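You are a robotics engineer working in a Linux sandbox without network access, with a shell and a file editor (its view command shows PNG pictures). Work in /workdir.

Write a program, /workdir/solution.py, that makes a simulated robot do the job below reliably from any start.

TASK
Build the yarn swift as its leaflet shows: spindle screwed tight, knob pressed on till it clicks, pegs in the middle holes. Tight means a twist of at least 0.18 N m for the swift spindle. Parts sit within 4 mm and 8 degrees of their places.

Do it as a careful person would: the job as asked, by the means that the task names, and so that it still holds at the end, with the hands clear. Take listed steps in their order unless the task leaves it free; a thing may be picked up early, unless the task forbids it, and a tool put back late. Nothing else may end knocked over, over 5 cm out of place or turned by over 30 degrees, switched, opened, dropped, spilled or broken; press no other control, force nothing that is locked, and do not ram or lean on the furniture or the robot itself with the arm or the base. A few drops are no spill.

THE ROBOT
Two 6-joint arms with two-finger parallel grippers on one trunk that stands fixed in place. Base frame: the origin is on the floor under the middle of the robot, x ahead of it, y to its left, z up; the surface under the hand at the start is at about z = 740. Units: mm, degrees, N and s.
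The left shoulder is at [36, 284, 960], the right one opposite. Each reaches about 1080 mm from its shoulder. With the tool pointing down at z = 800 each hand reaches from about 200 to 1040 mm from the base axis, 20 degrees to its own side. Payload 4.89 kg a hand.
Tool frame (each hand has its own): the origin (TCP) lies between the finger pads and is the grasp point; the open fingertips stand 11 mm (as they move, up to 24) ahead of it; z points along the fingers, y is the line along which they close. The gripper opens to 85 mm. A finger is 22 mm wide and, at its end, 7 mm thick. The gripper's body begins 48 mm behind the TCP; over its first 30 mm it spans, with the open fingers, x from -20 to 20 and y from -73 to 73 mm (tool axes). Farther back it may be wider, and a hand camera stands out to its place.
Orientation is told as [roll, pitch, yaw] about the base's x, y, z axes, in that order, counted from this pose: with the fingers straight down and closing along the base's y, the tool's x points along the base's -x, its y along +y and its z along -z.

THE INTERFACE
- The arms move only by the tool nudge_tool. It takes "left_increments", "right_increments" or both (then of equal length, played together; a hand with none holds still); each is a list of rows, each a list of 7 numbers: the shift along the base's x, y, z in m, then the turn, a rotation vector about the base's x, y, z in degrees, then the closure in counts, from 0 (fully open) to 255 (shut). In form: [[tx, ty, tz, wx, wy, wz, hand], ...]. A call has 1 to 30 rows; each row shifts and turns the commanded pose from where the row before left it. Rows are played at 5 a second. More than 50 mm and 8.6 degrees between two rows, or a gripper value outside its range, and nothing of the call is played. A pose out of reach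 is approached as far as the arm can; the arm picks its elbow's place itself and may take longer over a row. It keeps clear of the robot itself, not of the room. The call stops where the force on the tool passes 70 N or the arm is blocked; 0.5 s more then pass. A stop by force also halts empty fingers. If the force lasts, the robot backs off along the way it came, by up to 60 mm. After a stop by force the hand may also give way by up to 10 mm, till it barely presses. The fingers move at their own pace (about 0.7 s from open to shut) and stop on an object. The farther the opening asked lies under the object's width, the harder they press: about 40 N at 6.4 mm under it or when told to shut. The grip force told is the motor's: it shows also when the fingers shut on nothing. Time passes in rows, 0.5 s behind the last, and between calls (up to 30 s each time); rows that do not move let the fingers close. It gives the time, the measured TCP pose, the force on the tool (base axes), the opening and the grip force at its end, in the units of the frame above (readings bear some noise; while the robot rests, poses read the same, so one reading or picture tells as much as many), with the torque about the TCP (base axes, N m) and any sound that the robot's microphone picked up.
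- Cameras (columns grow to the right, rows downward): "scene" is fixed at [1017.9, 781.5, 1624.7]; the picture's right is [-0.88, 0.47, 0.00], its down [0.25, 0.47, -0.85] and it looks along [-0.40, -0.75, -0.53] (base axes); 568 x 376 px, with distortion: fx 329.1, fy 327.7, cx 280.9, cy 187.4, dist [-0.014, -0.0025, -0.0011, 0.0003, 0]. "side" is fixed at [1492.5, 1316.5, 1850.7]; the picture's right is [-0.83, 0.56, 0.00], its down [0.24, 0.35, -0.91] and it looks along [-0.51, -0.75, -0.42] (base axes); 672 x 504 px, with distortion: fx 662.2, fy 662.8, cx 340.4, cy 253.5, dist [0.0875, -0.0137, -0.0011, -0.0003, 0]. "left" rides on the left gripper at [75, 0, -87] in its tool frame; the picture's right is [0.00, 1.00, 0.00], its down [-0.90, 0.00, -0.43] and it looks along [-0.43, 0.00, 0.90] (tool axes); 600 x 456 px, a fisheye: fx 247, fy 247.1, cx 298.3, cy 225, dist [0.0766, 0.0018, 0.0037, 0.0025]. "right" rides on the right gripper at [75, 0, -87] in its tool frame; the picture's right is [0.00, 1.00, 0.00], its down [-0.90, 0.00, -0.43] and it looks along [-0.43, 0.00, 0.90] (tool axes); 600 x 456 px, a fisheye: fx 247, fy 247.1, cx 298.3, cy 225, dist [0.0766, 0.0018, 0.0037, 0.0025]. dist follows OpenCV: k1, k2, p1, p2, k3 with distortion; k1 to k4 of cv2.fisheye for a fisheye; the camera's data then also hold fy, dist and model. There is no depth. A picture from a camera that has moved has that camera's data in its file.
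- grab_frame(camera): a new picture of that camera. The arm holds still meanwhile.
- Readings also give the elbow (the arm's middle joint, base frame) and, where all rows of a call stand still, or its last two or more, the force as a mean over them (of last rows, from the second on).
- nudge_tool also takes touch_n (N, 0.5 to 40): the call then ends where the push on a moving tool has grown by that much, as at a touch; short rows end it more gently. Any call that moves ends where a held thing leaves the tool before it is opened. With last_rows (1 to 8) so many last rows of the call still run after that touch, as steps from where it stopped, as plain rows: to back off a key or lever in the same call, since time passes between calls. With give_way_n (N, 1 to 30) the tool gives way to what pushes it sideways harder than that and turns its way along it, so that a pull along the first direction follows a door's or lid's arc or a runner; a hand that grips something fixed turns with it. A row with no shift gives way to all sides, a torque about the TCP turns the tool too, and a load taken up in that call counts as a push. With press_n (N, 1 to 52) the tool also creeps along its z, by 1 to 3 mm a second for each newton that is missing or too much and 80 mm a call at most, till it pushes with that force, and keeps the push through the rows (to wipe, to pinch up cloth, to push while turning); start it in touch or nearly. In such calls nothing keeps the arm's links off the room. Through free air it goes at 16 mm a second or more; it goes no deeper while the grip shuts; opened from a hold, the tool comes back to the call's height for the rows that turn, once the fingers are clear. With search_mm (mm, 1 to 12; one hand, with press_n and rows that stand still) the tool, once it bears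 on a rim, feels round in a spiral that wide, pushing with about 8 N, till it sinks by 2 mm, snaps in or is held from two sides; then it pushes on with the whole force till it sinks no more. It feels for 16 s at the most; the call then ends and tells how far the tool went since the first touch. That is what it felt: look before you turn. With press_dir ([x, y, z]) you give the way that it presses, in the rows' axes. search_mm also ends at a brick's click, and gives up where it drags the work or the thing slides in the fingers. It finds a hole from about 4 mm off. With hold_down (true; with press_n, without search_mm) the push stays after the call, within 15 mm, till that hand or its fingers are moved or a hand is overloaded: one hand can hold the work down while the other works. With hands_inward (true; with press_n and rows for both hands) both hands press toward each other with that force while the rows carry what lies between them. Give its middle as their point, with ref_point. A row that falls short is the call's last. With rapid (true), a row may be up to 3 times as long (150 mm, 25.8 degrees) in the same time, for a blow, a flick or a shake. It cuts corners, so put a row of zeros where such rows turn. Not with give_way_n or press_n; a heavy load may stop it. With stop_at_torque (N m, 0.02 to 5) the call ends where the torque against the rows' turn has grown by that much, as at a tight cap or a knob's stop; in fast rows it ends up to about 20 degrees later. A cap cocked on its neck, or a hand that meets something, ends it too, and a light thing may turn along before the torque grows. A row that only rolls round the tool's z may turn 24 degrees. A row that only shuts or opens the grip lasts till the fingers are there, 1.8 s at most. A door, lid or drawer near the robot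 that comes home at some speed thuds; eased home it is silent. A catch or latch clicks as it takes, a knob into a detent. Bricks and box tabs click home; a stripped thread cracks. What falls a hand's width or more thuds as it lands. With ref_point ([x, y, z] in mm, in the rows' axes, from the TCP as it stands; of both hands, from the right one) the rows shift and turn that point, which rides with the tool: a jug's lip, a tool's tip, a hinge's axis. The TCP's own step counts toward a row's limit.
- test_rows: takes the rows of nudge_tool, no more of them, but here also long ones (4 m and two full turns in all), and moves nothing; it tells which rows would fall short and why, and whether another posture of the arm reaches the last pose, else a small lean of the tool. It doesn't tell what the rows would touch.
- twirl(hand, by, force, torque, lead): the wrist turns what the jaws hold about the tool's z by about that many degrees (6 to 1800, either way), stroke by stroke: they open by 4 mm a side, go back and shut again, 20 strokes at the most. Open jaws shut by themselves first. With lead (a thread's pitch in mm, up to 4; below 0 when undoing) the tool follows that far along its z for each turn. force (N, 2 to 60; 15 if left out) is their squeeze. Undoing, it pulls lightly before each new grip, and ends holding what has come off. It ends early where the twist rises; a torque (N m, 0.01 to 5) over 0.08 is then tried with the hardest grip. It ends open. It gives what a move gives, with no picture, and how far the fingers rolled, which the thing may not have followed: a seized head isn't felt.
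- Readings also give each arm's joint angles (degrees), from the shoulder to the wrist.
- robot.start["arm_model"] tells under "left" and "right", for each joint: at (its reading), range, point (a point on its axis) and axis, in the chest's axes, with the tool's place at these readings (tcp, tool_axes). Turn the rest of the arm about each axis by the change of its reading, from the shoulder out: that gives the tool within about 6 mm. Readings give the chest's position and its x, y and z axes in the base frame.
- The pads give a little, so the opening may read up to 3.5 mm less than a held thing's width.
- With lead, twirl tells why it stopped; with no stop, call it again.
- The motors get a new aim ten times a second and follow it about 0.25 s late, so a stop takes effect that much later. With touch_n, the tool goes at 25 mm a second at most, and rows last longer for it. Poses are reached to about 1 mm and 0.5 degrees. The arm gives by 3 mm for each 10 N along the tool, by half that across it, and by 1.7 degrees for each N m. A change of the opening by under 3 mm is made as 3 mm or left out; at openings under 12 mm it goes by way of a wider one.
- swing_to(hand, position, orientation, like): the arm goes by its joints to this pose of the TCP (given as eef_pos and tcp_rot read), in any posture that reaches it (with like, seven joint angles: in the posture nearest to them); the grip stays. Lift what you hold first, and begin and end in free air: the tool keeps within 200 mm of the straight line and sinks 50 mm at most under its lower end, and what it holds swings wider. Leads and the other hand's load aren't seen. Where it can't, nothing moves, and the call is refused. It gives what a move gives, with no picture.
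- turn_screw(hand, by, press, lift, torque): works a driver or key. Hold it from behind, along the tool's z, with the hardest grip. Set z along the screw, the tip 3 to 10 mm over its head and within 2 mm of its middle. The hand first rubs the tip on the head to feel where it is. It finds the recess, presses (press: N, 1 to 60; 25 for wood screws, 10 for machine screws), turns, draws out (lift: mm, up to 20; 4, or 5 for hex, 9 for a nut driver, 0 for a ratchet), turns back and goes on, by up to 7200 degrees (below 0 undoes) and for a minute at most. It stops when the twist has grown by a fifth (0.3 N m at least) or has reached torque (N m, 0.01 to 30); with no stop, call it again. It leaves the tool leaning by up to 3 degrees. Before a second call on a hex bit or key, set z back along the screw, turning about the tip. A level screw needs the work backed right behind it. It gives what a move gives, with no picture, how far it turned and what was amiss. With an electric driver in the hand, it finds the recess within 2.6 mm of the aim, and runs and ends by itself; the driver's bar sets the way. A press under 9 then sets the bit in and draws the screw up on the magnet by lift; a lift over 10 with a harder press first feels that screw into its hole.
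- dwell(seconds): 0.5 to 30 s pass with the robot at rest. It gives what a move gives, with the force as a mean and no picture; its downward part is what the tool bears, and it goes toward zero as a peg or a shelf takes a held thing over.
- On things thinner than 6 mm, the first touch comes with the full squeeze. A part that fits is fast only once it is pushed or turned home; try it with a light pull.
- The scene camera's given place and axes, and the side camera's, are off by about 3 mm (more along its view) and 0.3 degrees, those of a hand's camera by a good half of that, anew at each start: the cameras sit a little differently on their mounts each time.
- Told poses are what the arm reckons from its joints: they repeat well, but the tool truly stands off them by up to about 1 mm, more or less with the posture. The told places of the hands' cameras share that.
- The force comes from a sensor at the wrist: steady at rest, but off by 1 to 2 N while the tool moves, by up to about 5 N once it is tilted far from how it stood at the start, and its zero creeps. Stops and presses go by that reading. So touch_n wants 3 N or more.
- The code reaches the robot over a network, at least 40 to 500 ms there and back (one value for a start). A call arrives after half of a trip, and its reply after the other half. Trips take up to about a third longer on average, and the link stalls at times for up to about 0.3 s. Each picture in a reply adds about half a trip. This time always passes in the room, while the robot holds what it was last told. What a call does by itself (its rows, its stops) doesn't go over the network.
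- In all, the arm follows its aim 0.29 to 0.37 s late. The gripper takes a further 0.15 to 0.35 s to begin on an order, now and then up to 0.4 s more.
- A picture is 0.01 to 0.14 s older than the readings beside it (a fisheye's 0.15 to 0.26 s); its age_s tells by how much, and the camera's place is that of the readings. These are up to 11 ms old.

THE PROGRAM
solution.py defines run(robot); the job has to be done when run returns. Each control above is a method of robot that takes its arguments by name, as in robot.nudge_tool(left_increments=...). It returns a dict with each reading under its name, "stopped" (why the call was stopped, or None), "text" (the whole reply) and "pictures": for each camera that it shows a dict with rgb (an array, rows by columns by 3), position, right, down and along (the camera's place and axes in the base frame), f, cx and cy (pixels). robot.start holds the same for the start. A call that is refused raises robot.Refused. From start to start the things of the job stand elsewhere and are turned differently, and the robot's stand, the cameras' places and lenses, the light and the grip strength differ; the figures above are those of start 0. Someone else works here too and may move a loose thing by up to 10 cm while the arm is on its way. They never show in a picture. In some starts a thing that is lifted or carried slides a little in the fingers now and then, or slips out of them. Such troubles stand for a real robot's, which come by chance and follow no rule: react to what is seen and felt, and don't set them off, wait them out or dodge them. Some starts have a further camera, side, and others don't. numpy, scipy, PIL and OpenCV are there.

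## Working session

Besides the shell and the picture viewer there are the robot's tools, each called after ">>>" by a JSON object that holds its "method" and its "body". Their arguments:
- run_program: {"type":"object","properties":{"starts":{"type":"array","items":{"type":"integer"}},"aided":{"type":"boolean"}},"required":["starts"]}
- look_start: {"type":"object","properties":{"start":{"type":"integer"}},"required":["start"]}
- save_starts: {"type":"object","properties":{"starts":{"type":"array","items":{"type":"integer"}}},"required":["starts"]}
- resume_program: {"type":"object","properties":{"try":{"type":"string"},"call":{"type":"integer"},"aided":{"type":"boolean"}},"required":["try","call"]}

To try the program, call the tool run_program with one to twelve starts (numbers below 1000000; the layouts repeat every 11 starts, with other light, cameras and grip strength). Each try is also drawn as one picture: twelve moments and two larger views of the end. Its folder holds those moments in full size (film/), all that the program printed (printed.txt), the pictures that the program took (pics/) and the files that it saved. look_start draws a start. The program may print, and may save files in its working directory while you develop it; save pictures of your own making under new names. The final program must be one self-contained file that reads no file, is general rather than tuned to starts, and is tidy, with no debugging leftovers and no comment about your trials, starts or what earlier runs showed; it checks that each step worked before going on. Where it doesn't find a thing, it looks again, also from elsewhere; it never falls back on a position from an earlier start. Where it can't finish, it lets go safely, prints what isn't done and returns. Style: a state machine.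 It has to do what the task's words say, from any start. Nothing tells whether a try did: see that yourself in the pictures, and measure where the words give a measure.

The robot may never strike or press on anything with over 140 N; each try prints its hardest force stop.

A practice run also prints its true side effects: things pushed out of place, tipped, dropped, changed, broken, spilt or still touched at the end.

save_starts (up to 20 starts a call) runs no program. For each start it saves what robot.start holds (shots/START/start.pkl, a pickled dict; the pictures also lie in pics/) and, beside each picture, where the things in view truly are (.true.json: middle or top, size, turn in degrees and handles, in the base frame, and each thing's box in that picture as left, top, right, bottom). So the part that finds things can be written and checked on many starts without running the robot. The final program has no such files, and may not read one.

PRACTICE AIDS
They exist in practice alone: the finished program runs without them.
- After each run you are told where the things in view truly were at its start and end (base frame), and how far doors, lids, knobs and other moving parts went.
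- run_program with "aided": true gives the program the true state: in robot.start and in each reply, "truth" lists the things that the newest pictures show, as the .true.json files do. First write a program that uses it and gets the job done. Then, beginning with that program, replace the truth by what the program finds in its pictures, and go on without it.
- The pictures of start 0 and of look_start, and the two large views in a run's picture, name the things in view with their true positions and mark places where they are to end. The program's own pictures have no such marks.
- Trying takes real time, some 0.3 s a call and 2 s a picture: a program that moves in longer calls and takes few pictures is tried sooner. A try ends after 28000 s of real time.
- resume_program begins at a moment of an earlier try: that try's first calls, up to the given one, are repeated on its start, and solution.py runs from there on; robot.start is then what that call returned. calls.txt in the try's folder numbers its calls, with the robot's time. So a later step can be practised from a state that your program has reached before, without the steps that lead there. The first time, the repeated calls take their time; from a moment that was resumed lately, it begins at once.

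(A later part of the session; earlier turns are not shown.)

```bash
cd /workdir; ls; wc -l src/*.py; ls runs | tail -20
```

```text
dev
pics
runs
shots
solution.py
src
start0
  319 src/p1.py
  300 src/p2.py
  225 src/p3.py
  368 src/p4.py
  442 src/p5.py
 1654 total
017_start10
017_start12
017_start2
017_start3
017_start31
017_start4
017_start5
017_start6
017_start7
017_start8
018_start0
018_start6
019_start0
019_start4
020_start0
020_start1
020_start2
020_start3
020_start5
020_start7
```

```bash
cd /workdir; cat src/p1.py src/p3.py
```

```text
"""Build the yarn swift in the order of its leaflet.

Lengths are in mm, angles in degrees, forces in N; poses are in the robot's base frame unless said otherwise.
The left hand does the work and its camera does the seeing; the right arm is parked out of the way.
"""
import collections
import itertools
import math

import cv2
import numpy as np
from scipy.spatial import cKDTree
from scipy.spatial.transform import Rotation

TABLE = 740.0
UP = np.array([0.0, 0.0, 1.0])


# ---------------------------------------------------------------- geometry

def vec(*values):
    return np.array(values, float)


def norm(v):
    return np.linalg.norm(v, axis=-1)


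def unit(v):
    return v / np.maximum(norm(v), 1e-9)[..., None]


def wrap(angle, period=360.0):
    return (angle + period / 2) % period - period / 2


def turn(rotvec):
    return Rotation.from_rotvec(np.radians(rotvec)).as_matrix()


def turn_of(R):
    return np.degrees(Rotation.from_matrix(R).as_rotvec())


def about_z(angle):
    c, s = math.cos(math.radians(angle)), math.sin(math.radians(angle))
    return np.array([[c, -s, 0], [s, c, 0], [0, 0, 1]])


def heading(v):
    return math.degrees(math.atan2(v[1], v[0]))


def towards(angle):
    return about_z(angle)[:, 0]


def tilt(v):
    """Angle between a unit vector and straight up."""
    return math.degrees(math.acos(np.clip(v[2], -1, 1)))


def stood_up(R):
    """Axes turned the shortest way until their z points up."""
    return turn(unit(np.cross(R[:, 2], UP)) * tilt(R[:, 2])) @ R


class Pose:
    def __init__(self, p=(0, 0, 0), R=np.eye(3)):
        self.p, self.R = np.array(p, float), np.array(R, float)

    def __matmul__(self, other):
        return Pose(self.p + self.R @ other.p, self.R @ other.R)

    def inv(self):
        return Pose(-self.R.T @ self.p, self.R.T)

    def out(self, X):
        return np.asarray(X, float) @ self.R.T + self.p

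    def into(self, X):
        return (np.asarray(X, float) - self.p) @ self.R

    def moved(self, shift):
        return Pose(self.p + shift, self.R)

    def raised(self, height):
        return self.moved(height * UP)

    def spun(self, angle, centre=None):
        """This pose turned about the vertical through a point (its own origin if none is given)."""
        centre, R = self.p if centre is None else centre, about_z(angle)
        return Pose(centre + R @ (self.p - centre), R @ self.R)

    @property
    def yaw(self):
        return heading(self.R[:, 0])


UPRIGHT, FLIPPED, ON_SIDE = np.eye(3), turn([180, 0, 0]), turn([0, 90, 0])


# ---------------------------------------------------------------- shapes
# Each shape has points on its skin, points in its core, the edges seen from an eye point (places and tangents),
# a distance function and a test for which points it hides from an eye point. All are in the shape's own frame.

def ring(x, y, z, radius, count):
    a = (np.arange(count) + 0.5) * 2 * np.pi / count
    c, s = np.cos(a), np.sin(a)
    return np.c_[x + radius * c, y + radius * s, np.full(count, z)], np.c_[-s, c, np.zeros(count)]


def line(a, b, step, trim=1.5):
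    a, b = vec(*a), vec(*b)
    length = norm(b - a)
    count = max(1, int((length - 2 * trim) / step))
    t = (trim + (np.arange(count) + 0.5) * (length - 2 * trim) / count) / length
    return a + t[:, None] * (b - a), np.tile((b - a) / length, (count, 1))


def join(pairs):
    return tuple(np.concatenate(column) for column in zip(*pairs))


def lattice(lo, hi, step):
    axes = [np.linspace(a, b, math.ceil((b - a) / step) + 1) for a, b in zip(lo, hi)]
    return np.stack(np.meshgrid(*axes, indexing='ij'), -1).reshape(-1, 3)


def box_distance(excess):
    return norm(np.maximum(excess, 0)) + np.minimum(excess.max(-1), 0)


class Boxes:
    def __init__(self, boxes):
        self.boxes = [(np.minimum(a, b), np.maximum(a, b)) for a, b in np.array(boxes, float)]
        self.corners = np.array([c for box in self.boxes for c in itertools.product(*zip(*box))])
        self.radius = norm(self.corners).max()

    def distance(self, X):
        return np.min([box_distance(np.maximum(lo - X, X - hi)) for lo, hi in self.boxes], 0)

    def hides(self, X, eye, grow):
        sight = np.where(np.abs(eye - X) < 1e-9, 1e-9, eye - X)
        hidden = np.zeros(len(X), bool)
        for lo, hi in self.boxes:
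            a, b = (lo - grow - X) / sight, (hi + grow - X) / sight
            hidden |= np.maximum(np.minimum(a, b).max(1), 0) < np.minimum(np.maximum(a, b).min(1), 1)
        return hidden


class Bar(Boxes):
    """A bar along x with holes along z and, if asked, a notch in its upper half."""

    def __init__(self, length, width, height, notch=0.0, holes=(), bore=0.0):
        l, w, h, n = length / 2, width / 2, height / 2, notch / 2
        self.half = vec(l, w, h)
        super().__init__([((-l, -w, -h), (-n, w, h)), ((n, -w, -h), (l, w, h)), ((-l, -w, -h), (l, w, 0))]
                         if notch else [(-self.half, self.half)])
        top = [(l - 1, h), (n, h), (n, 0), (-n, 0), (-n, h), (1 - l, h)] if notch else [(l, h), (-l, h)]
        side = [(-l, -h), (l, -h)] + top
        pieces = []
        for (x0, z0), (x1, z1) in zip(side, side[1:] + side[:1]):
            pieces += [line((x0, y, z0), (x1, y, z1), 5) for y in (-w, w)] + [line((x0, -w, z0), (x0, w, z0), w / 8)]
        pieces += [ring(x, 0, z, bore, 16) for x in holes for z in (-h, 0 if abs(x) < n else h)]
        self.creases = join(pieces)
        points = np.concatenate([lattice(lo, hi, 9) for lo, hi in self.boxes])
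        self.skin = points[self.distance(points) > -0.1]
        self.core = lattice((6 - l, 6 - w, 0), (l - 6, w - 6, 0), w * 0.6)

    def edges(self, eye):
        return self.creases


class Leaflet(Boxes):
    """A card that leans back from the front edge of its foot; its origin is the middle of that edge."""
    STANCE = turn([-28, 0, 0])

    def __init__(self, width, height, depth):
        w = width / 2
        super().__init__([((-w, 0, 0), (w, 1, height))])
        rim = [(-w, 0, 0), (w, 0, 0), (w, 0, height), (-w, 0, height)]
        self.creases = join([line(a, b, 8) for a, b in zip(rim, rim[1:] + rim[:1])])
        foot = lattice((-w, -4, 1), (w, depth - 4, 1), 12) @ self.STANCE
        self.skin = np.r_[lattice((-w, 0, 0), (w, 0, height), 12), foot]
        self.core = lattice((10 - w, 0, 10), (w - 10, 0, height - 10), 20)

    def edges(self, eye):
        return self.creases


class Turned:
    """A part turned about z, given by its (radius, z) profile from the bottom up and the bore at its ends."""

    def __init__(self, profile, bore=0.0):
        self.profile = np.array(profile, float)
        self.radius = norm(self.profile).max()
        self.normals = unit(np.diff(self.profile, axis=0))[:, ::-1] * (1, -1)
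        self.spans = [(a[1], b[1], a[0], b[0]) for a, b in zip(self.profile, self.profile[1:]) if b[1] > a[1]]
        self.mouths = [ring(0, 0, z, bore, 24) for z in self.profile[[0, -1], 1] if bore]
        levels = [(z, r0 + (r1 - r0) * (z - z0) / (z1 - z0)) for z0, z1, r0, r1 in self.spans
                  for z in np.linspace(z0, z1, math.ceil((z1 - z0) / 6) + 1)]
        self.skin = np.concatenate([ring(0, 0, z, r, 4 + int(r))[0] for z, r in levels])
        self.core = np.concatenate([ring(0, 0, 0.85 * z, (0.6 * r + 0.5 * bore), 6)[0] for z, r in levels])

    def distance(self, X):
        rho, z = norm(X[:, :2]), X[:, 2]
        return np.min([box_distance(np.c_[rho - max(r0, r1), np.maximum(z0 - z, z - z1)])
                       for z0, z1, r0, r1 in self.spans], 0)

    def edges(self, eye):
        pieces = list(self.mouths)
        for (r, z), n0, n1 in zip(self.profile[1:], self.normals, self.normals[1:]):
            if n0[0] * n1[1] - n0[1] * n1[0] > 0:
                X, T = ring(0, 0, z, r, max(16, int(3.2 * r)))
                sight = np.c_[X[:, :2] @ eye[:2] / r - r, np.full(len(X), eye[2] - z)]
                keep = ((sight @ n0) * (sight @ n1) < 0) | ((sight @ n0 > 0) & (n0 @ n1 < 0.3))
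                pieces.append((X[keep], T[keep]))
        for (r0, z0), (r1, z1), n in zip(self.profile, self.profile[1:], self.normals):
            if n[0] < 0.1 or math.hypot(r1 - r0, z1 - z0) < 3.5:
                continue
            graze = (r0 - n[1] / n[0] * (eye[2] - z0)) / max(norm(eye[:2]), 1e-6)
            for side in (-1, 1) if abs(graze) < 1 else ():
                way = towards(heading(eye) + side * math.degrees(math.acos(graze)))
                pieces.append(line(r0 * way + z0 * UP, r1 * way + z1 * UP, 2, 0.7))
        return join(pieces)

    def hides(self, X, eye, grow):
        sight = eye - X
        rise = np.where(np.abs(sight[:, 2]) < 1e-9, 1e-9, sight[:, 2])
        nearest = -(X[:, :2] * sight[:, :2]).sum(1) / np.maximum((sight[:, :2] ** 2).sum(1), 1e-9)
        hidden = np.zeros(len(X), bool)
        for z0, z1, r0, r1 in self.spans:
            a, b = (z0 - grow - X[:, 2]) / rise, (z1 + grow - X[:, 2]) / rise
            t0, t1 = np.maximum(np.minimum(a, b), 0), np.minimum(np.maximum(a, b), 1)
            rho = norm(X[:, :2] + np.clip(nearest, t0, t1)[:, None] * sight[:, :2])
            hidden |= (t0 < t1) & (rho < (min(r0, r1) if grow < 0 else max(r0, r1)) + grow)
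        return hidden


class Group:
    """Several things taken as one rigid shape."""

    def __init__(self, things, origin):
        self.members = [(t.shape, origin.inv() @ t.pose) for t in things]
        self.radius = max(norm(pose.p) + shape.radius for shape, pose in self.members)
        self.core = np.concatenate([pose.out(shape.core) for shape, pose in self.members])

    def edges(self, eye):
        seen = [(shape.edges(pose.into(eye)), pose) for shape, pose in self.members]
        return join([(pose.out(X), T @ pose.R.T) for (X, T), pose in seen])

    def hides(self, X, eye, grow):
        return np.any([shape.hides(pose.into(X), pose.into(eye), grow) for shape, pose in self.members], 0)


# ---------------------------------------------------------------- the things of the job

class Kind:
    """A kind of thing: its shape, its colours, the attitudes it rests in (the usual one first) and how it is held.

    width: between the jaws; hold: where along its axis it is held; depth: how far the fingertips reach past that.
    """

    def __init__(self, name, shape, colours, rests, width=0.0, hold=0.0, depth=0.0):
        self.name, self.shape, self.colours, self.rests = name, shape, colours, rests
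        self.width, self.hold, self.depth = width, hold, depth
        self.round = isinstance(shape, Turned)


class Thing:
    def __init__(self, kind, pose, shape=None):
        self.kind, self.pose, self.shape = kind, pose, shape or kind.shape

    @property
    def skin(self):
        return self.pose.out(self.shape.skin)

    def distance(self, X):
        return self.shape.distance(self.pose.into(X))


FOOT = Bar(240, 32, 20, 33.6, [0], 4.3)
ARM = Bar(280, 28, 16, 29.2, [-120, -90, -60, 0, 60, 90, 120], 5.2)
LOWER_FOOT = Kind('lower foot', FOOT, ['dark wood'], [UPRIGHT], 32, 0, 7)
UPPER_FOOT = Kind('upper foot', FOOT, ['dark wood'], [FLIPPED], 32, 0, 7)
LOWER_ARM = Kind('lower arm', ARM, ['light wood'], [UPRIGHT], 28, 0, 5.5)
UPPER_ARM = Kind('upper arm', ARM, ['light wood'], [FLIPPED], 28, 0, 5.5)
SPINDLE = Kind('spindle', Turned([(0, -23.5), (3.4, -23.5), (3.85, -22), (3.85, -7.9), (14.6, -7.9), (14.6, 7.9),
                                  (4.9, 7.9), (4.9, 33.4), (3.85, 33.4), (3.85, 42.7), (0, 42.7)]),
               ['brass', 'grey'], [ON_SIDE, ON_SIDE.T], 29.3, 0, 6)
WASHER = Kind('washer', Turned([(0, -4), (16, -4), (16, 4), (0, 4)], 5.6), ['grey'], [UPRIGHT, ON_SIDE], 32, 0, 2.2)
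KNOB = Kind('knob', Turned([(0, -10), (13, -10), (13, 3), (11.75, 7), (8, 9), (0, 10)]),
            ['red'], [UPRIGHT, FLIPPED, ON_SIDE, ON_SIDE.T], 25.6, -3, 4)
PEG = Kind('peg', Turned([(0, -15), (5, -15), (5, 0), (9, 0), (9, 4), (6, 4), (6, 58), (4, 60), (0, 60)]),
           ['light wood'], [ON_SIDE, ON_SIDE.T, UPRIGHT], 12, 46, 12)
ROLLER = Kind('roller', Turned([(0, -22.5), (14.7, -22.5), (14.7, -17.5), (11.4, -16.3), (11.4, 16.3), (14.7, 17.5),
                                (14.7, 22.5), (0, 22.5)], 7), ['blue'], [UPRIGHT, ON_SIDE], 29.6, 20, 15)
BLOCK = Kind('peg block', Bar(230, 44, 26), ['light wood', 'dark wood'], [UPRIGHT])
LEAFLET = Kind('leaflet', Leaflet(420, 300, 193), ['grey'], [Leaflet.STANCE, about_z(180) @ Leaflet.STANCE])
SWIFT = Kind('swift', None, ['dark wood', 'light wood', 'brass', 'grey', 'red', 'blue'], [UPRIGHT])
BLOCK_HOLES = [Pose([x, 0, 13]) for x in (-92, -45, 0, 45, 92)]

STEPS = [LOWER_FOOT, UPPER_FOOT, SPINDLE, WASHER, LOWER_ARM, UPPER_ARM, KNOB] + [PEG] * 4 + [ROLLER] * 4
SPINNING = (LOWER_ARM, UPPER_ARM, PEG, ROLLER)

# Where a part goes: on which parts, over which points of them, at what height, and how far it slides into place.
Seat = collections.namedtuple('Seat', 'hosts points z lead')
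SEATS = {
    UPPER_FOOT: Seat([LOWER_FOOT], [(0, 0, 0)], TABLE + 10, 20),
    SPINDLE: Seat([UPPER_FOOT], [(0, 0, 0)], TABLE + 34, 10),
    WASHER: Seat([SPINDLE], [(0, 0, 38)], TABLE + 40, 35),
    LOWER_ARM: Seat([SPINDLE], [(0, 0, 38)], TABLE + 52, 27),
    UPPER_ARM: Seat([LOWER_ARM], [(0, 0, 0)], TABLE + 52, 19),
    KNOB: Seat([SPINDLE], [(0, 0, 38)], TABLE + 73.3, 8),
    PEG: Seat([LOWER_ARM, UPPER_ARM], [(-90, 0, 0), (90, 0, 0)], TABLE + 60, 15),
    ROLLER: Seat([PEG], [(0, 0, 56)], TABLE + 86.5, 57),
}
SCREWED_HOME = TABLE + 28


# ---------------------------------------------------------------- the arm

DOWN = np.diag([-1.0, 1.0, -1.0])
SHOULDER = vec(60, 420, 960)  # where the left arm's first two axes meet
CAMERA = vec(75, 0, -87)  # in the tool's frame
OPEN = 85.3


class Setback(Exception):
    """A step did not work. The job may go on after a new look."""


def tool(yaw, lean=(0, 0)):
    """The tool's axes: pointing down, turned by a yaw, then leaning its tip so many degrees along x and y."""
    return turn([lean[1], -lean[0], 0]) @ about_z(yaw) @ DOWN


def yaw_and_lean(R):
    lean = unit(R[:2, 2]) * tilt(-R[:, 2])
    return heading((turn([-lean[1], lean[0], 0]) @ R @ DOWN)[:, 0]), lean


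def outward(p):
    return unit((p - SHOULDER) * (1, 1, 0))


def fingertip(gap):
    """How far the fingertips stand ahead of the TCP."""
    return float(np.interp(gap, [18.5, 28.3, 38.4, 52.5, 68.5, OPEN], [24.5, 23.9, 23, 21, 17, 11.1]))


def pads(gap, tip):
    return Boxes([((-11, side * gap / 2, tip - 40), (11, side * (gap / 2 + 7.5), tip)) for side in (-1, 1)])


def gripper_body(gap, tip):
    knuckles = [((-20, side * gap / 2, tip - 62), (20, side * (gap / 2 + 31), tip - 34)) for side in (-1, 1)]
    return Boxes(knuckles + [((-20, -68, -95), (20, 68, -50)), ((-40, -44, -145), (40, 44, -66)),
                             ((38, -25, -125), (98, 25, -74))])


def blinds(gap):
    """Clouds of points on the pads, the fingers' links and the palm, which hide things from the hand's camera."""
    near, tip = gap / 2, fingertip(gap)
    pad, palm = lattice((-11, near, tip - 40), (11, near + 7.5, tip), 12), lattice((-40, 0, -100), (40, 40, -64), 12)
    links = np.r_[lattice((-20, near, tip - 62), (20, near + 28, tip - 38), 12), lattice((-20, 20, -100), (20, 70, -66), 12)]
    return [X * (1, side, 1) for X in (pad, palm, links) for side in (-1, 1)]


class Posture:
    """The left arm at a tool pose: its reach to spare, its first and last joint angles, and its outer links."""

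    def __init__(self, pose):
        x, z = pose.R[:, 0], pose.R[:, 2]
        wrist = pose.p - 242 * z - SHOULDER
        self.swing = -heading(wrist) - math.degrees(math.asin(min(1, 134 / norm(wrist[:2]))))
        ahead, aside = towards(-self.swing), towards(90 - self.swing)
        link = unit(np.cross(z, aside))
        self.roll = heading([-link @ x, np.cross(link, x) @ z])
        out, up = (wrist - 100 * link) @ ahead, (wrist - 100 * link)[2]
        span = math.hypot(out, up)
        self.spare = 817 - span if abs(self.roll) < 168 and abs(z @ aside) < 0.87 else -100
        rise = math.atan2(up, out) + math.acos(np.clip((span ** 2 + 425 ** 2 - 392 ** 2) / (850 * span), -1, 1))
        elbow = SHOULDER + 425 * (math.cos(rise) * ahead + math.sin(rise) * UP)
        wrist, knee = SHOULDER + wrist, SHOULDER + wrist - 100 * link
        self.links = [(pose.p - 160 * z, wrist - 15 * z, 46), (wrist, knee - 15 * link, 46),
                      (knee, knee + 140 * aside, 46), (knee + 127 * aside, elbow, 52)]


def path(start, goal, step=45.0, turning=8.0):
    """Poses from one pose to another; the tool turns the way round that its last joint allows."""
    (yaw0, lean0), (yaw1, lean1) = yaw_and_lean(start.R), yaw_and_lean(goal.R)
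    a, b = Posture(start), Posture(goal)
    rough = (b.roll - b.swing) - (a.roll - a.swing)
    yaw = rough + wrap(yaw1 - yaw0 - rough)
    count = max(1, math.ceil(norm(goal.p - start.p) / step), math.ceil((abs(yaw) + norm(lean1 - lean0)) / turning))
    return [Pose(start.p + t * (goal.p - start.p), tool(yaw0 + t * yaw, lean0 + t * (lean1 - lean0)))
            for t in np.arange(1, count + 1) / count]


class Hand:
    def __init__(self, robot, name):
        self.robot, self.name, self.reply = robot, name, robot.start
        self.aim, self.closure, self.mount, self.sounds = self.pose, 0.0, Pose(), []

    def read(self, key):
        return self.reply[f'{self.name}_{key}']

    @property
    def pose(self):
        return Pose(self.read('eef_pos'), Rotation.from_euler('xyz', self.read('tcp_rot'), degrees=True).as_matrix() @ DOWN)

    @property
    def gap(self):
        return self.read('finger_gap')

    def play(self, poses, **options):
        """Send the tool through poses. Gives the reason if it was stopped on the way."""
        for first in range(0, len(poses), 30):
            chunk = poses[first:first + 30]
            rows = [[*map(float, np.r_[(b.p - a.p) / 1000, turn_of(b.R @ a.R.T)]), self.closure]
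                    for a, b in zip([self.aim] + chunk, chunk)]
            try:
                self.reply = self.robot.nudge_tool(**{f'{self.name}_increments': rows}, **options)
            except self.robot.Refused as refusal:
                raise Setback(f'a move was refused: {refusal}') from refusal
            self.sounds += [text for text in self.reply['text'].splitlines() if text.startswith('heard')]
            stopped, self.aim = self.reply['stopped'], chunk[-1]
            if stopped or 'press_n' in options or norm(self.pose.p - self.aim.p) > 1.8:
                self.aim = self.pose
            if stopped:
                return stopped
        return None

    def go(self, *stops, step=45.0):
        """Move through free air, pausing at each corner."""
        poses = []
        for start, goal in zip((self.aim, *stops), stops):
            poses += poses[-1:] + path(start, goal, step)
        stopped = self.play(poses)
        if not stopped and norm(self.pose.p - stops[-1].p) > 4:
            stopped = self.play(path(self.aim, stops[-1], step))
        if stopped or norm(self.pose.p - stops[-1].p) > 4:
            raise Setback(f'the hand did not get there: {stopped or "out of reach"}')

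    def settle(self, goal):
        """Go to a pose nearby and trim away what the arm leaves undone."""
        self.go(goal, step=20)
        for _ in range(3):
            shift, turning = goal.p - self.pose.p, turn_of(goal.R @ self.pose.R.T)
            if np.abs(shift).max() < 0.55 and np.abs(turning).max() < 0.35:
                break
            shift, turning = shift - np.clip(shift, -0.2, 0.2), turning - np.clip(turning, -0.15, 0.15)
            self.aim = Pose(goal.p - shift, turn(-turning) @ goal.R)
            self.go(goal)

    def feel_down(self, z, touch=5, step=4):
        """Lower the TCP to a height, or until it touches something."""
        return self.play(path(self.aim, self.aim.raised(z - self.aim.p[2]), step), touch_n=touch)

    def press(self, force, poses=(), **options):
        return self.play(list(poses) or [self.aim] * 3, press_n=force, press_dir=[0, 0, -1], **options)

    def open_to(self, gap):
        self.closure = float(np.clip(255 * (1 - gap / OPEN), 0, 255))
        self.play([self.aim] * 2)

    def holds(self, kind):
        return self.closure == 255 and abs(self.gap - kind.width) < 3.6

    def look(self):
        self.play([self.aim])
        picture = self.robot.grab_frame(camera=self.name)['pictures'][self.name]
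        return View(picture, self.mount, [self.pose.out(X) for X in blinds(self.gap)])


class Space:
    """Tells how much room the arm has among things."""
    PLENTY = 14.0

    def __init__(self, things, clutter):
        self.points = np.concatenate([thing.skin for thing in things] + [clutter])
        self.margins = np.concatenate([np.full(len(thing.shape.skin), 9.0 * (thing.kind is LEAFLET)) for thing in things]
                                      + [np.full(len(clutter), 6.0)])

    def clearance(self, shape, pose):
        near = norm(self.points - pose.p) < shape.radius + 30
        return (shape.distance(pose.into(self.points[near])) - self.margins[near]).min(initial=30)

    def room(self, pose, width, spare=0.0):
        """Clearance beyond what is needed, with the jaws opened by `spare` more than `width`; below 0 it won't do."""
        posture = Posture(pose)
        fingers, body = (shape(width + spare, fingertip(width)) for shape in (pads, gripper_body))
        if posture.spare < 4 or pose.out(fingers.corners)[:, 2].min() < TABLE + 1 \
                or pose.out(body.corners)[:, 2].min() < TABLE + 5:
            return -1.0
        room = min(self.clearance(fingers, pose) - 1, self.clearance(body, pose) - 3, self.PLENTY)
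        for a, b, radius in posture.links if room > 0 else ():
            high = self.points[:, 2] > min(a[2], b[2]) - radius - 35
            X = self.points[high] - a
            along = np.clip(X @ (b - a) / norm(b - a) ** 2, 0, 1)
            room = min(room, (norm(X - along[:, None] * (b - a)) - self.margins[high]).min(initial=999) - radius - 8,
                       min(a[2], b[2]) - radius - TABLE - 10)
        return room

    def access(self, pose, width, spare, rise):
        """The least room on the way straight down to a pose."""
        room = self.PLENTY
        for height in (0, rise / 2, rise):
            room = min(room, self.room(pose.raised(height), width, spare)) if room > 0 else room
        return room

    def route(self, start, goal, gap, load=None, floor=0.0):
        """Stops that lead up from the start, across at the lowest clear height, and down to the goal.

        The load is a thing in the tool's frame.
        """
        def climb(pose, z):
            top = over = pose.raised(max(0, z - pose.p[2]))
            for _ in range(40):
                top = top.raised(-8) if Posture(top).spare < 4 and top.p[2] > pose.p[2] + 8 else top
                over = over.moved(-10 * outward(over.p)) if Posture(over).spare < 12 else over
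                if Posture(top).spare >= 4 and Posture(over).spare >= 12:
                    break
            return [top] if top is over else [top, over]

        def clear(pose, margin):
            if load is not None:
                carried = pose @ load.pose
                if min(self.clearance(load.shape, carried), carried.out(load.shape.skin)[:, 2].min() - TABLE) < margin + 6:
                    return False
            return self.room(pose, gap) > margin

        lowest = max(floor, min(start.p[2], goal.p[2]))
        for margin, z in itertools.product((10, 2), np.arange(lowest, max(1130, lowest + 1), 15)):
            up, down = climb(start, z), climb(goal, z)[::-1]
            if clear(up[-1], margin) and clear(down[0], margin):
                for via in ([], [Pose(up[-1].p, down[0].R)], [Pose(down[0].p, up[-1].R)]):
                    stops = up + via + down
                    if all(clear(pose, margin) for a, b in zip(stops, stops[1:]) for pose in path(a, b, 18)):
                        return [b for a, b in zip([start] + stops, stops + [goal])
                                if norm(b.p - a.p) + norm(turn_of(b.R @ a.R.T)) > 0.5] or [goal]
        raise Setback('there is no clear way for the hand')
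```

```bash
cd /workdir; cat src/p2.py
```

```text
# ---------------------------------------------------------------- seeing

# Middle and spread of each colour as (log red/green, log blue/green, log green), counted from the table's colour.
COLOURS = {
    'table': ((0, 0, -0.1), (0.045, 0.06, 0.5)),
    'blue': ((-0.17, 0.57, -0.7), (0.12, 0.18, 0.6)),
    'red': ((1.05, 0.14, -0.8), (0.25, 0.1, 0.6)),
    'grey': ((0.14, 0.15, 0.1), (0.06, 0.08, 0.5)),
    'brass': ((0.38, -0.62, -0.4), (0.09, 0.16, 0.45)),
    'light wood': ((0.4, -0.27, -0.15), (0.06, 0.08, 0.35)),
    'dark wood': ((0.44, -0.08, -0.6), (0.08, 0.08, 0.32)),
    'black': ((0.23, 0.05, -1.55), (0.1, 0.1, 0.28)),
}
TABLE_HUE = vec(-0.12, -0.34)
OPPONENT = np.array([[0.3, 1.3, 0], [0.5, -1.3, -0.9], [0.2, 0, 0.9]], np.float32)


def sample(image, uv):
    return cv2.remap(image, uv[..., 0].astype(np.float32), uv[..., 1].astype(np.float32), cv2.INTER_LINEAR,
                     borderMode=cv2.BORDER_REPLICATE)


def colour_shares(rgb):
    """For each colour, how likely each pixel is to show it. The table in the picture serves as the white balance."""
    logs = np.log(cv2.GaussianBlur(rgb, (0, 0), 0.6) + 8)
    tone = np.dstack([logs[..., 0] - logs[..., 1], logs[..., 2] - logs[..., 1], logs[..., 1]])
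    pixels, table = tone[::3, ::3].reshape(-1, 3), np.r_[TABLE_HUE, 4.9]
    for radius in (0.14, 0.1, 0.07, 0.07):
        near = pixels[norm(pixels[:, :2] - table[:2]) < radius]
        if len(near) > 200:
            table = np.median(near, 0)
    odds = {name: np.exp(-0.5 * (((tone - table - middle) / spread) ** 2).sum(2)).astype(np.float32)
            for name, (middle, spread) in COLOURS.items()}
    total = sum(odds.values()) + 0.002
    return {name: value / total for name, value in odds.items()}


class View:
    """A picture of the hand's fisheye camera. The mount corrects its told place; the blinds are the gripper's parts."""

    def __init__(self, picture, mount, blinds):
        axes = np.array([picture['right'], picture['down'], picture['along']], float).T
        self.told = Pose(picture['position'], Rotation.from_matrix(axes).as_matrix())
        self.camera = self.told @ mount
        self.focal, self.centre = vec(picture['f'], picture['fy']), vec(picture['cx'], picture['cy'])
        self.bend = np.r_[picture['dist'][3::-1], 1.0]
        rgb = cv2.GaussianBlur(np.asarray(picture['rgb'], np.float32), (0, 0), 0.6)
        self.contrast, self.shares = rgb @ OPPONENT, colour_shares(rgb)
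        rows, columns = np.indices(rgb.shape[:2])
        usable = (norm((np.dstack([columns, rows]) - self.centre) / self.focal) < 1.18).astype(np.uint8)
        for X in blinds:
            cv2.fillConvexPoly(usable, cv2.convexHull(np.rint(self.project(X)).astype(np.int32)), 0)
        self.usable = cv2.erode(usable, np.ones((5, 5))) > 0
        self.usable[:3] = self.usable[-3:] = self.usable[:, :3] = self.usable[:, -3:] = False

    def project(self, X):
        d = self.camera.into(X)
        off_axis = np.maximum(norm(d[..., :2]), 1e-9)
        angle = np.arctan2(off_axis, d[..., 2])
        return self.centre + self.focal * d[..., :2] * (angle * np.polyval(self.bend, angle ** 2) / off_axis)[..., None]

    def pixels(self, X, others=()):
        """Where points lie in the picture, and which of them are in plain sight."""
        uv = self.project(X)
        height, width = self.usable.shape
        seen = self.usable[np.clip(uv[:, 1], 0, height - 1).astype(int), np.clip(uv[:, 0], 0, width - 1).astype(int)]
        for other in others:
            sight, offset = unit(X - self.camera.p), other.pose.p - self.camera.p
            behind = seen & (offset @ offset - (sight @ offset) ** 2 < (other.shape.radius + 2) ** 2)
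            if behind.any():
                seen[behind] = ~other.shape.hides(other.pose.into(X[behind]), other.pose.into(self.camera.p), 1.0)
        return uv, seen

    def share(self, colours, uv):
        height, width = self.usable.shape
        at = np.clip(uv[:, 1] + 0.5, 0, height - 1).astype(int), np.clip(uv[:, 0] + 0.5, 0, width - 1).astype(int)
        return sum(self.shares[colour][at] for colour in colours)

    def edges(self, thing, others, reach):
        """Match a thing's predicted edges with the nearest ones in the picture, up to `reach` pixels away.

        Gives the edge points, the pixels by which each moves across its edge for a mm along x, y and z,
        the pixels to the edge found, and that edge's strength.
        """
        eye = thing.pose.into(self.camera.p)
        X, T = thing.shape.edges(eye)
        front = ~thing.shape.hides(X, eye, -0.15)
        X, T = thing.pose.out(X[front]), T[front] @ thing.pose.R.T
        uv, seen = self.pixels(X, others)
        X, T, uv = X[seen], T[seen], uv[seen]
        if not len(X):
            return X, X, np.zeros(0), np.zeros(0)
        along = unit(self.project(X + 0.1 * T) - uv)
        across = along[:, ::-1] * (-1, 1)
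        gain = np.stack([((self.project(X + 0.05 * e) - uv) * across).sum(1) / 0.05 for e in np.eye(3)], 1)
        steps = np.arange(-math.ceil(reach) - 1.5, math.ceil(reach) + 1.6, 0.5)
        grid = uv[:, None] + steps[:, None] * across[:, None]
        profile = sum(sample(self.contrast, grid + k * along[:, None]) for k in (-1, 0, 1)) / 3
        slope = norm(profile[:, 2:] - profile[:, :-2])
        strength = (slope / ((profile[:, 2:, 0] + profile[:, :-2, 0]) / 2 + 25))[:, 1:-1]
        a, b, c = slope[:, :-2], slope[:, 1:-1], slope[:, 2:]
        offset = np.clip(steps[2:-2] + 0.25 * (a - c) / np.minimum(a - 2 * b + c, -1e-6), -50, 50)
        merit = (b >= a) * (b > c) * np.minimum(strength, 0.3) * np.exp(-0.5 * (offset / (0.6 * reach + 0.3)) ** 2)
        best = np.arange(len(X)), merit.argmax(1)
        found = merit[best] > 0
        return X, gain, found * offset[best], found * np.clip((strength[best] - 0.025) / 0.1, 0, 1)


WIDE, COARSE, FINE = (12, 9, 7, 5, 3, 2, 1.5, 1.5), (7, 5, 3, 2, 1.5, 1.5), (3, 2, 1.5, 1.5)


def spread(shift, turning, axes=np.eye(3)):
    """The weight matrix of a guess that may be off by so many mm along, and degrees about, the given axes."""
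    both = np.kron(np.eye(2), axes)
    return both @ np.diag(np.r_[shift, turning] ** -2.0) @ both.T


def fit(views, guesses, others=(), reaches=COARSE, mount=None):
    """Move things, given as (thing, spread), until their edges match the views.

    With a spread for the mount, the camera's place on the hand is fitted as well.
    """
    things, size = [thing for thing, _ in guesses], 6 * len(guesses) + 6
    prior = np.zeros((size, size))
    for i, weights in enumerate([w for _, w in guesses] + [np.eye(6) * 1e10 if mount is None else mount]):
        prior[6 * i:6 * i + 6, 6 * i:6 * i + 6] = weights
    moved = np.zeros(size)
    for reach in reaches:
        matches = []
        for view, (i, thing) in itertools.product(views, enumerate(things)):
            X, gain, offset, strength = view.edges(thing, [t for t in (*things, *others) if t is not thing], reach)
            J = np.zeros((len(X), size))
            J[:, 6 * i:6 * i + 6] = np.c_[gain, np.radians(np.cross(X - thing.pose.p, gain))]
            J[:, -6:] = -np.c_[gain @ view.camera.R, np.radians(np.cross(X - view.camera.p, gain)) @ view.camera.R]
            matches.append((J, offset, strength))
        J, offset, strength = join(matches)
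        step = np.zeros(size)
        for scale in (reach / 2, reach / 3, reach / 4):
            weighted = J.T * strength / (4 * scale ** 2 + 4 * (offset - J @ step) ** 2)
            step = np.linalg.solve(weighted @ J + prior, weighted @ offset - prior @ moved)
        moved += step
        for thing, change in zip(things, step.reshape(-1, 6)):
            thing.pose = Pose(thing.pose.p + change[:3], turn(change[3:]) @ thing.pose.R)
        for view in views if mount is not None else ():
            view.camera = view.camera @ Pose(step[-6:-3], turn(step[-3:]))


class Evidence:
    """How well the views bear out that a thing is where it is thought to be.

    shown: how much of it is in sight, counted in whole views; colour, bare: the parts of that which show its
    colours and the table's; edges: the part of its edges that is found, along the direction where that is least;
    votes: edge points found less edge points missed.
    """

    def __init__(self, views, thing, others=()):
        others = [t for t in others if t is not thing]
        core = thing.pose.out(thing.shape.core)
        colour, bare = join([(view.share(thing.kind.colours, uv[seen]), view.share(['table'], uv[seen]))
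                             for view in views for uv, seen in [view.pixels(core, others)]])
        _, gain, offset, strength = join([view.edges(thing, others, 2) for view in views])
        found, way = (np.abs(offset) < 1.1) & (strength > 0.15), unit(gain[:, :2])
        self.shown = len(colour) / len(core)
        self.colour, self.bare = colour.sum() / max(len(colour), 1), bare.sum() / max(len(bare), 1)
        self.edges = np.linalg.eigvals(np.linalg.solve(way.T @ way + np.eye(2), way[found].T @ way[found])).real.min()
        self.votes = 2 * found.sum() - len(found)
        self.good = self.colour > 0.2 and self.bare < 0.2 and self.edges > 0.4


class Map:
    """The table seen from above, put together from several views."""
    CELL, CORNER, SIZE = 2.0, vec(200, -660), (510, 560)
    XY = CORNER + CELL * np.moveaxis(np.indices(SIZE), 0, -1)

    def __init__(self, views, area=None, screens=()):
        self.views, self.screens, self.sights = views, list(screens), {}
        self.area = np.ones(self.SIZE, bool) if area is None else area
        self.near = cv2.dilate(self.area.astype(np.uint8), np.ones((31, 31))) > 0

    @classmethod
    def cells(cls, X):
        cells = np.rint((X[..., :2] - cls.CORNER) / cls.CELL).astype(int)
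        return np.clip(cells[..., 0], 0, cls.SIZE[0] - 1), np.clip(cells[..., 1], 0, cls.SIZE[1] - 1)

    @classmethod
    def spacing(cls, *point_sets):
        """Each cell's distance from the nearest of some points."""
        empty = np.ones(cls.SIZE, np.uint8)
        for X in point_sets:
            empty[cls.cells(X)] = 0
        return np.minimum(cls.CELL * cv2.distanceTransform(empty, cv2.DIST_L2, cv2.DIST_MASK_PRECISE), 1000)

    def shares(self, colours, z):
        """For each view, the share of some colours in each cell at a height, and whether it shows that cell."""
        z = round(z / 4) * 4
        if z not in self.sights:
            X = np.c_[self.XY[self.near], np.full(self.near.sum(), z)]
            self.sights[z] = [(uv.astype(np.float32), seen) for view in self.views
                              for uv, seen in [view.pixels(X, self.screens)]]
        shares, shown = (np.zeros((len(self.views), *self.SIZE), np.float32) for _ in range(2))
        shares[:, self.near] = [view.share(colours, uv) * seen for view, (uv, seen) in zip(self.views, self.sights[z])]
        shown[:, self.near] = [seen for _, seen in self.sights[z]]
        return shares, shown

    def layer(self, colours, z):
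        shares, shown = self.shares(colours, z)
        return shares.sum(0) / np.maximum(shown.sum(0), 1)

    def table_top(self):
        """The cells that lie on the table: the convex hull of the largest patch of its colour."""
        bare = (self.layer(['table'], TABLE) > 0.45).astype(np.uint8)
        count, labels, stats, _ = cv2.connectedComponentsWithStats(cv2.morphologyEx(bare, cv2.MORPH_OPEN, np.ones((7, 7))))
        top = np.zeros(self.SIZE, np.uint8)
        if count > 1:
            patch = cv2.findNonZero((labels == 1 + stats[1:, cv2.CC_STAT_AREA].argmax()).astype(np.uint8))
            cv2.fillConvexPoly(top, cv2.convexHull(patch), 1)
        return top > 0

    def covered(self):
        """1 in the cells that some view shows but none shows bare."""
        shares, shown = self.shares(['table'], TABLE)
        return ((shown.max(0) > 0) & (shares.max(0) < 0.2)).astype(np.uint8)

    def clutter(self, height):
        """Points that stand for whatever covers the table besides the screens, taken to be of some height."""
        cells = cv2.morphologyEx(self.covered() * self.area, cv2.MORPH_OPEN, np.ones((7, 7)))[::4, ::4] > 0
        X = np.c_[self.XY[::4, ::4][cells], np.full(cells.sum(), TABLE)]
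        for thing in self.screens if len(X) else ():
            X = X[cKDTree(thing.skin[:, :2]).query(X[:, :2])[0] > 12]
        return np.concatenate([X + z * UP for z in range(15, height, 40)])

    def candidates(self, kind, rest, level, known, count):
        """The likeliest poses of a thing that rests in some attitude at some level, by its colour and footprint."""
        skin = kind.shape.skin @ rest.T
        low = skin[skin[:, 2] < skin[:, 2].min() + (10 if kind is LEAFLET else 100)]
        middle = (low.max(0) + low.min(0)) / 2
        origin = vec(-middle[0], -middle[1], level - skin[:, 2].min())
        z = origin[2] + middle[2]
        layer = self.covered().astype(np.float32) if kind is LEAFLET else self.layer(kind.colours, z)
        half = int((norm(low - middle).max() + 14) / self.CELL)
        best, best_yaw = np.full(self.SIZE, -1, np.float32), np.zeros(self.SIZE)
        for yaw in [0] if kind.round and abs(rest[2, 2]) > 0.9 else np.arange(0, 180, 12 if kind.round else 3):
            cells = np.rint(((low - middle) @ about_z(yaw).T)[:, :2] / self.CELL).astype(np.int32) + half
            inside = np.zeros((2 * half + 1,) * 2, np.uint8)
            if kind.round:
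                inside[cells[:, 0], cells[:, 1]] = 1
                inside = cv2.morphologyEx(inside, cv2.MORPH_CLOSE, np.ones((7, 7)))
            else:
                cv2.fillConvexPoly(inside, cv2.convexHull(cells[:, ::-1].copy()), 1)
            around = cv2.dilate(inside, np.ones((11, 11))) - cv2.dilate(inside, np.ones((3, 3)))
            score = cv2.filter2D(layer, -1, (inside / inside.sum() - around / around.sum()).astype(np.float32))
            best_yaw[score > best] = yaw
            best = np.maximum(best, score)
        peaks = (best == cv2.dilate(best, np.ones((15, 15)))) & (best > 0.2) & self.area
        X, yaws, scores = np.c_[self.XY[peaks], np.full(peaks.sum(), z)], best_yaw[peaks], best[peaks]
        free = np.all([thing.distance(X) > 2 for thing in known] + [scores > 0], 0)
        order = [i for i in np.argsort(-scores) if free[i]][:count]
        return [Pose([*X[i, :2], 0], about_z(yaws[i])) @ Pose(origin, rest) for i in order]


def resting(thing, slack=5.0):
    """How a thing at rest may differ from its guessed pose: on the table it stays level unless it can rock."""
    axis = thing.pose.R[:, 2]
    if thing.kind.round and 20 < tilt(axis) < 160:
        return spread((slack, slack, 2), (0.01, 8, 2 * slack), about_z(heading(axis)))
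    if thing.kind is LEAFLET or thing.pose.p[2] < TABLE + 24:
        return spread((slack, slack, 0.3), (0.01, 0.01, 0.01 if thing.kind.round else slack))
    return spread((slack, slack, 1), (1, 1, 0.01 if thing.kind.round else slack))


def overlap(a, b):
    if {a.kind, b.kind} == {PEG, BLOCK} or norm(a.pose.p - b.pose.p) > a.shape.radius + b.shape.radius:
        return False
    return min(a.distance(b.pose.out(b.shape.core)).min(), b.distance(a.pose.out(a.shape.core)).min()) < -1


def pick_out(views, guesses, wanted, known):
    """Fit guessed things to the views and keep the best borne out, as many of each kind as are wanted."""
    ranked, found, wanted = [], [], list(wanted)
    for thing in guesses:
        if not any(overlap(thing, other) for other in known):
            fit(views, [(thing, resting(thing))], known, WIDE if thing.kind is LEAFLET else COARSE)
            evidence = Evidence(views, thing, known)
            if evidence.good and evidence.colour > 0.45 and evidence.shown > 0.5 and evidence.votes > 0:
                usual = not thing.kind.round or abs(thing.pose.R[2, 2] - thing.kind.rests[0][2, 2]) < 0.5
                ranked.append((evidence.votes * (1 if usual else 0.6), thing))
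    for _, thing in sorted(ranked, key=lambda pair: -pair[0]):
        if thing.kind in wanted and not any(overlap(thing, other) for other in known + found):
            wanted.remove(thing.kind)
            found.append(thing)
    return found


def search(plan, wanted, known, level=TABLE):
    """Find things of the wanted kinds that rest at some level."""
    guesses = [Thing(kind, pose) for kind in dict.fromkeys(wanted) for rest in kind.rests
               for pose in plan.candidates(kind, rest, level, known, wanted.count(kind) + 2)]
    return pick_out(plan.views, guesses, wanted, known)
```

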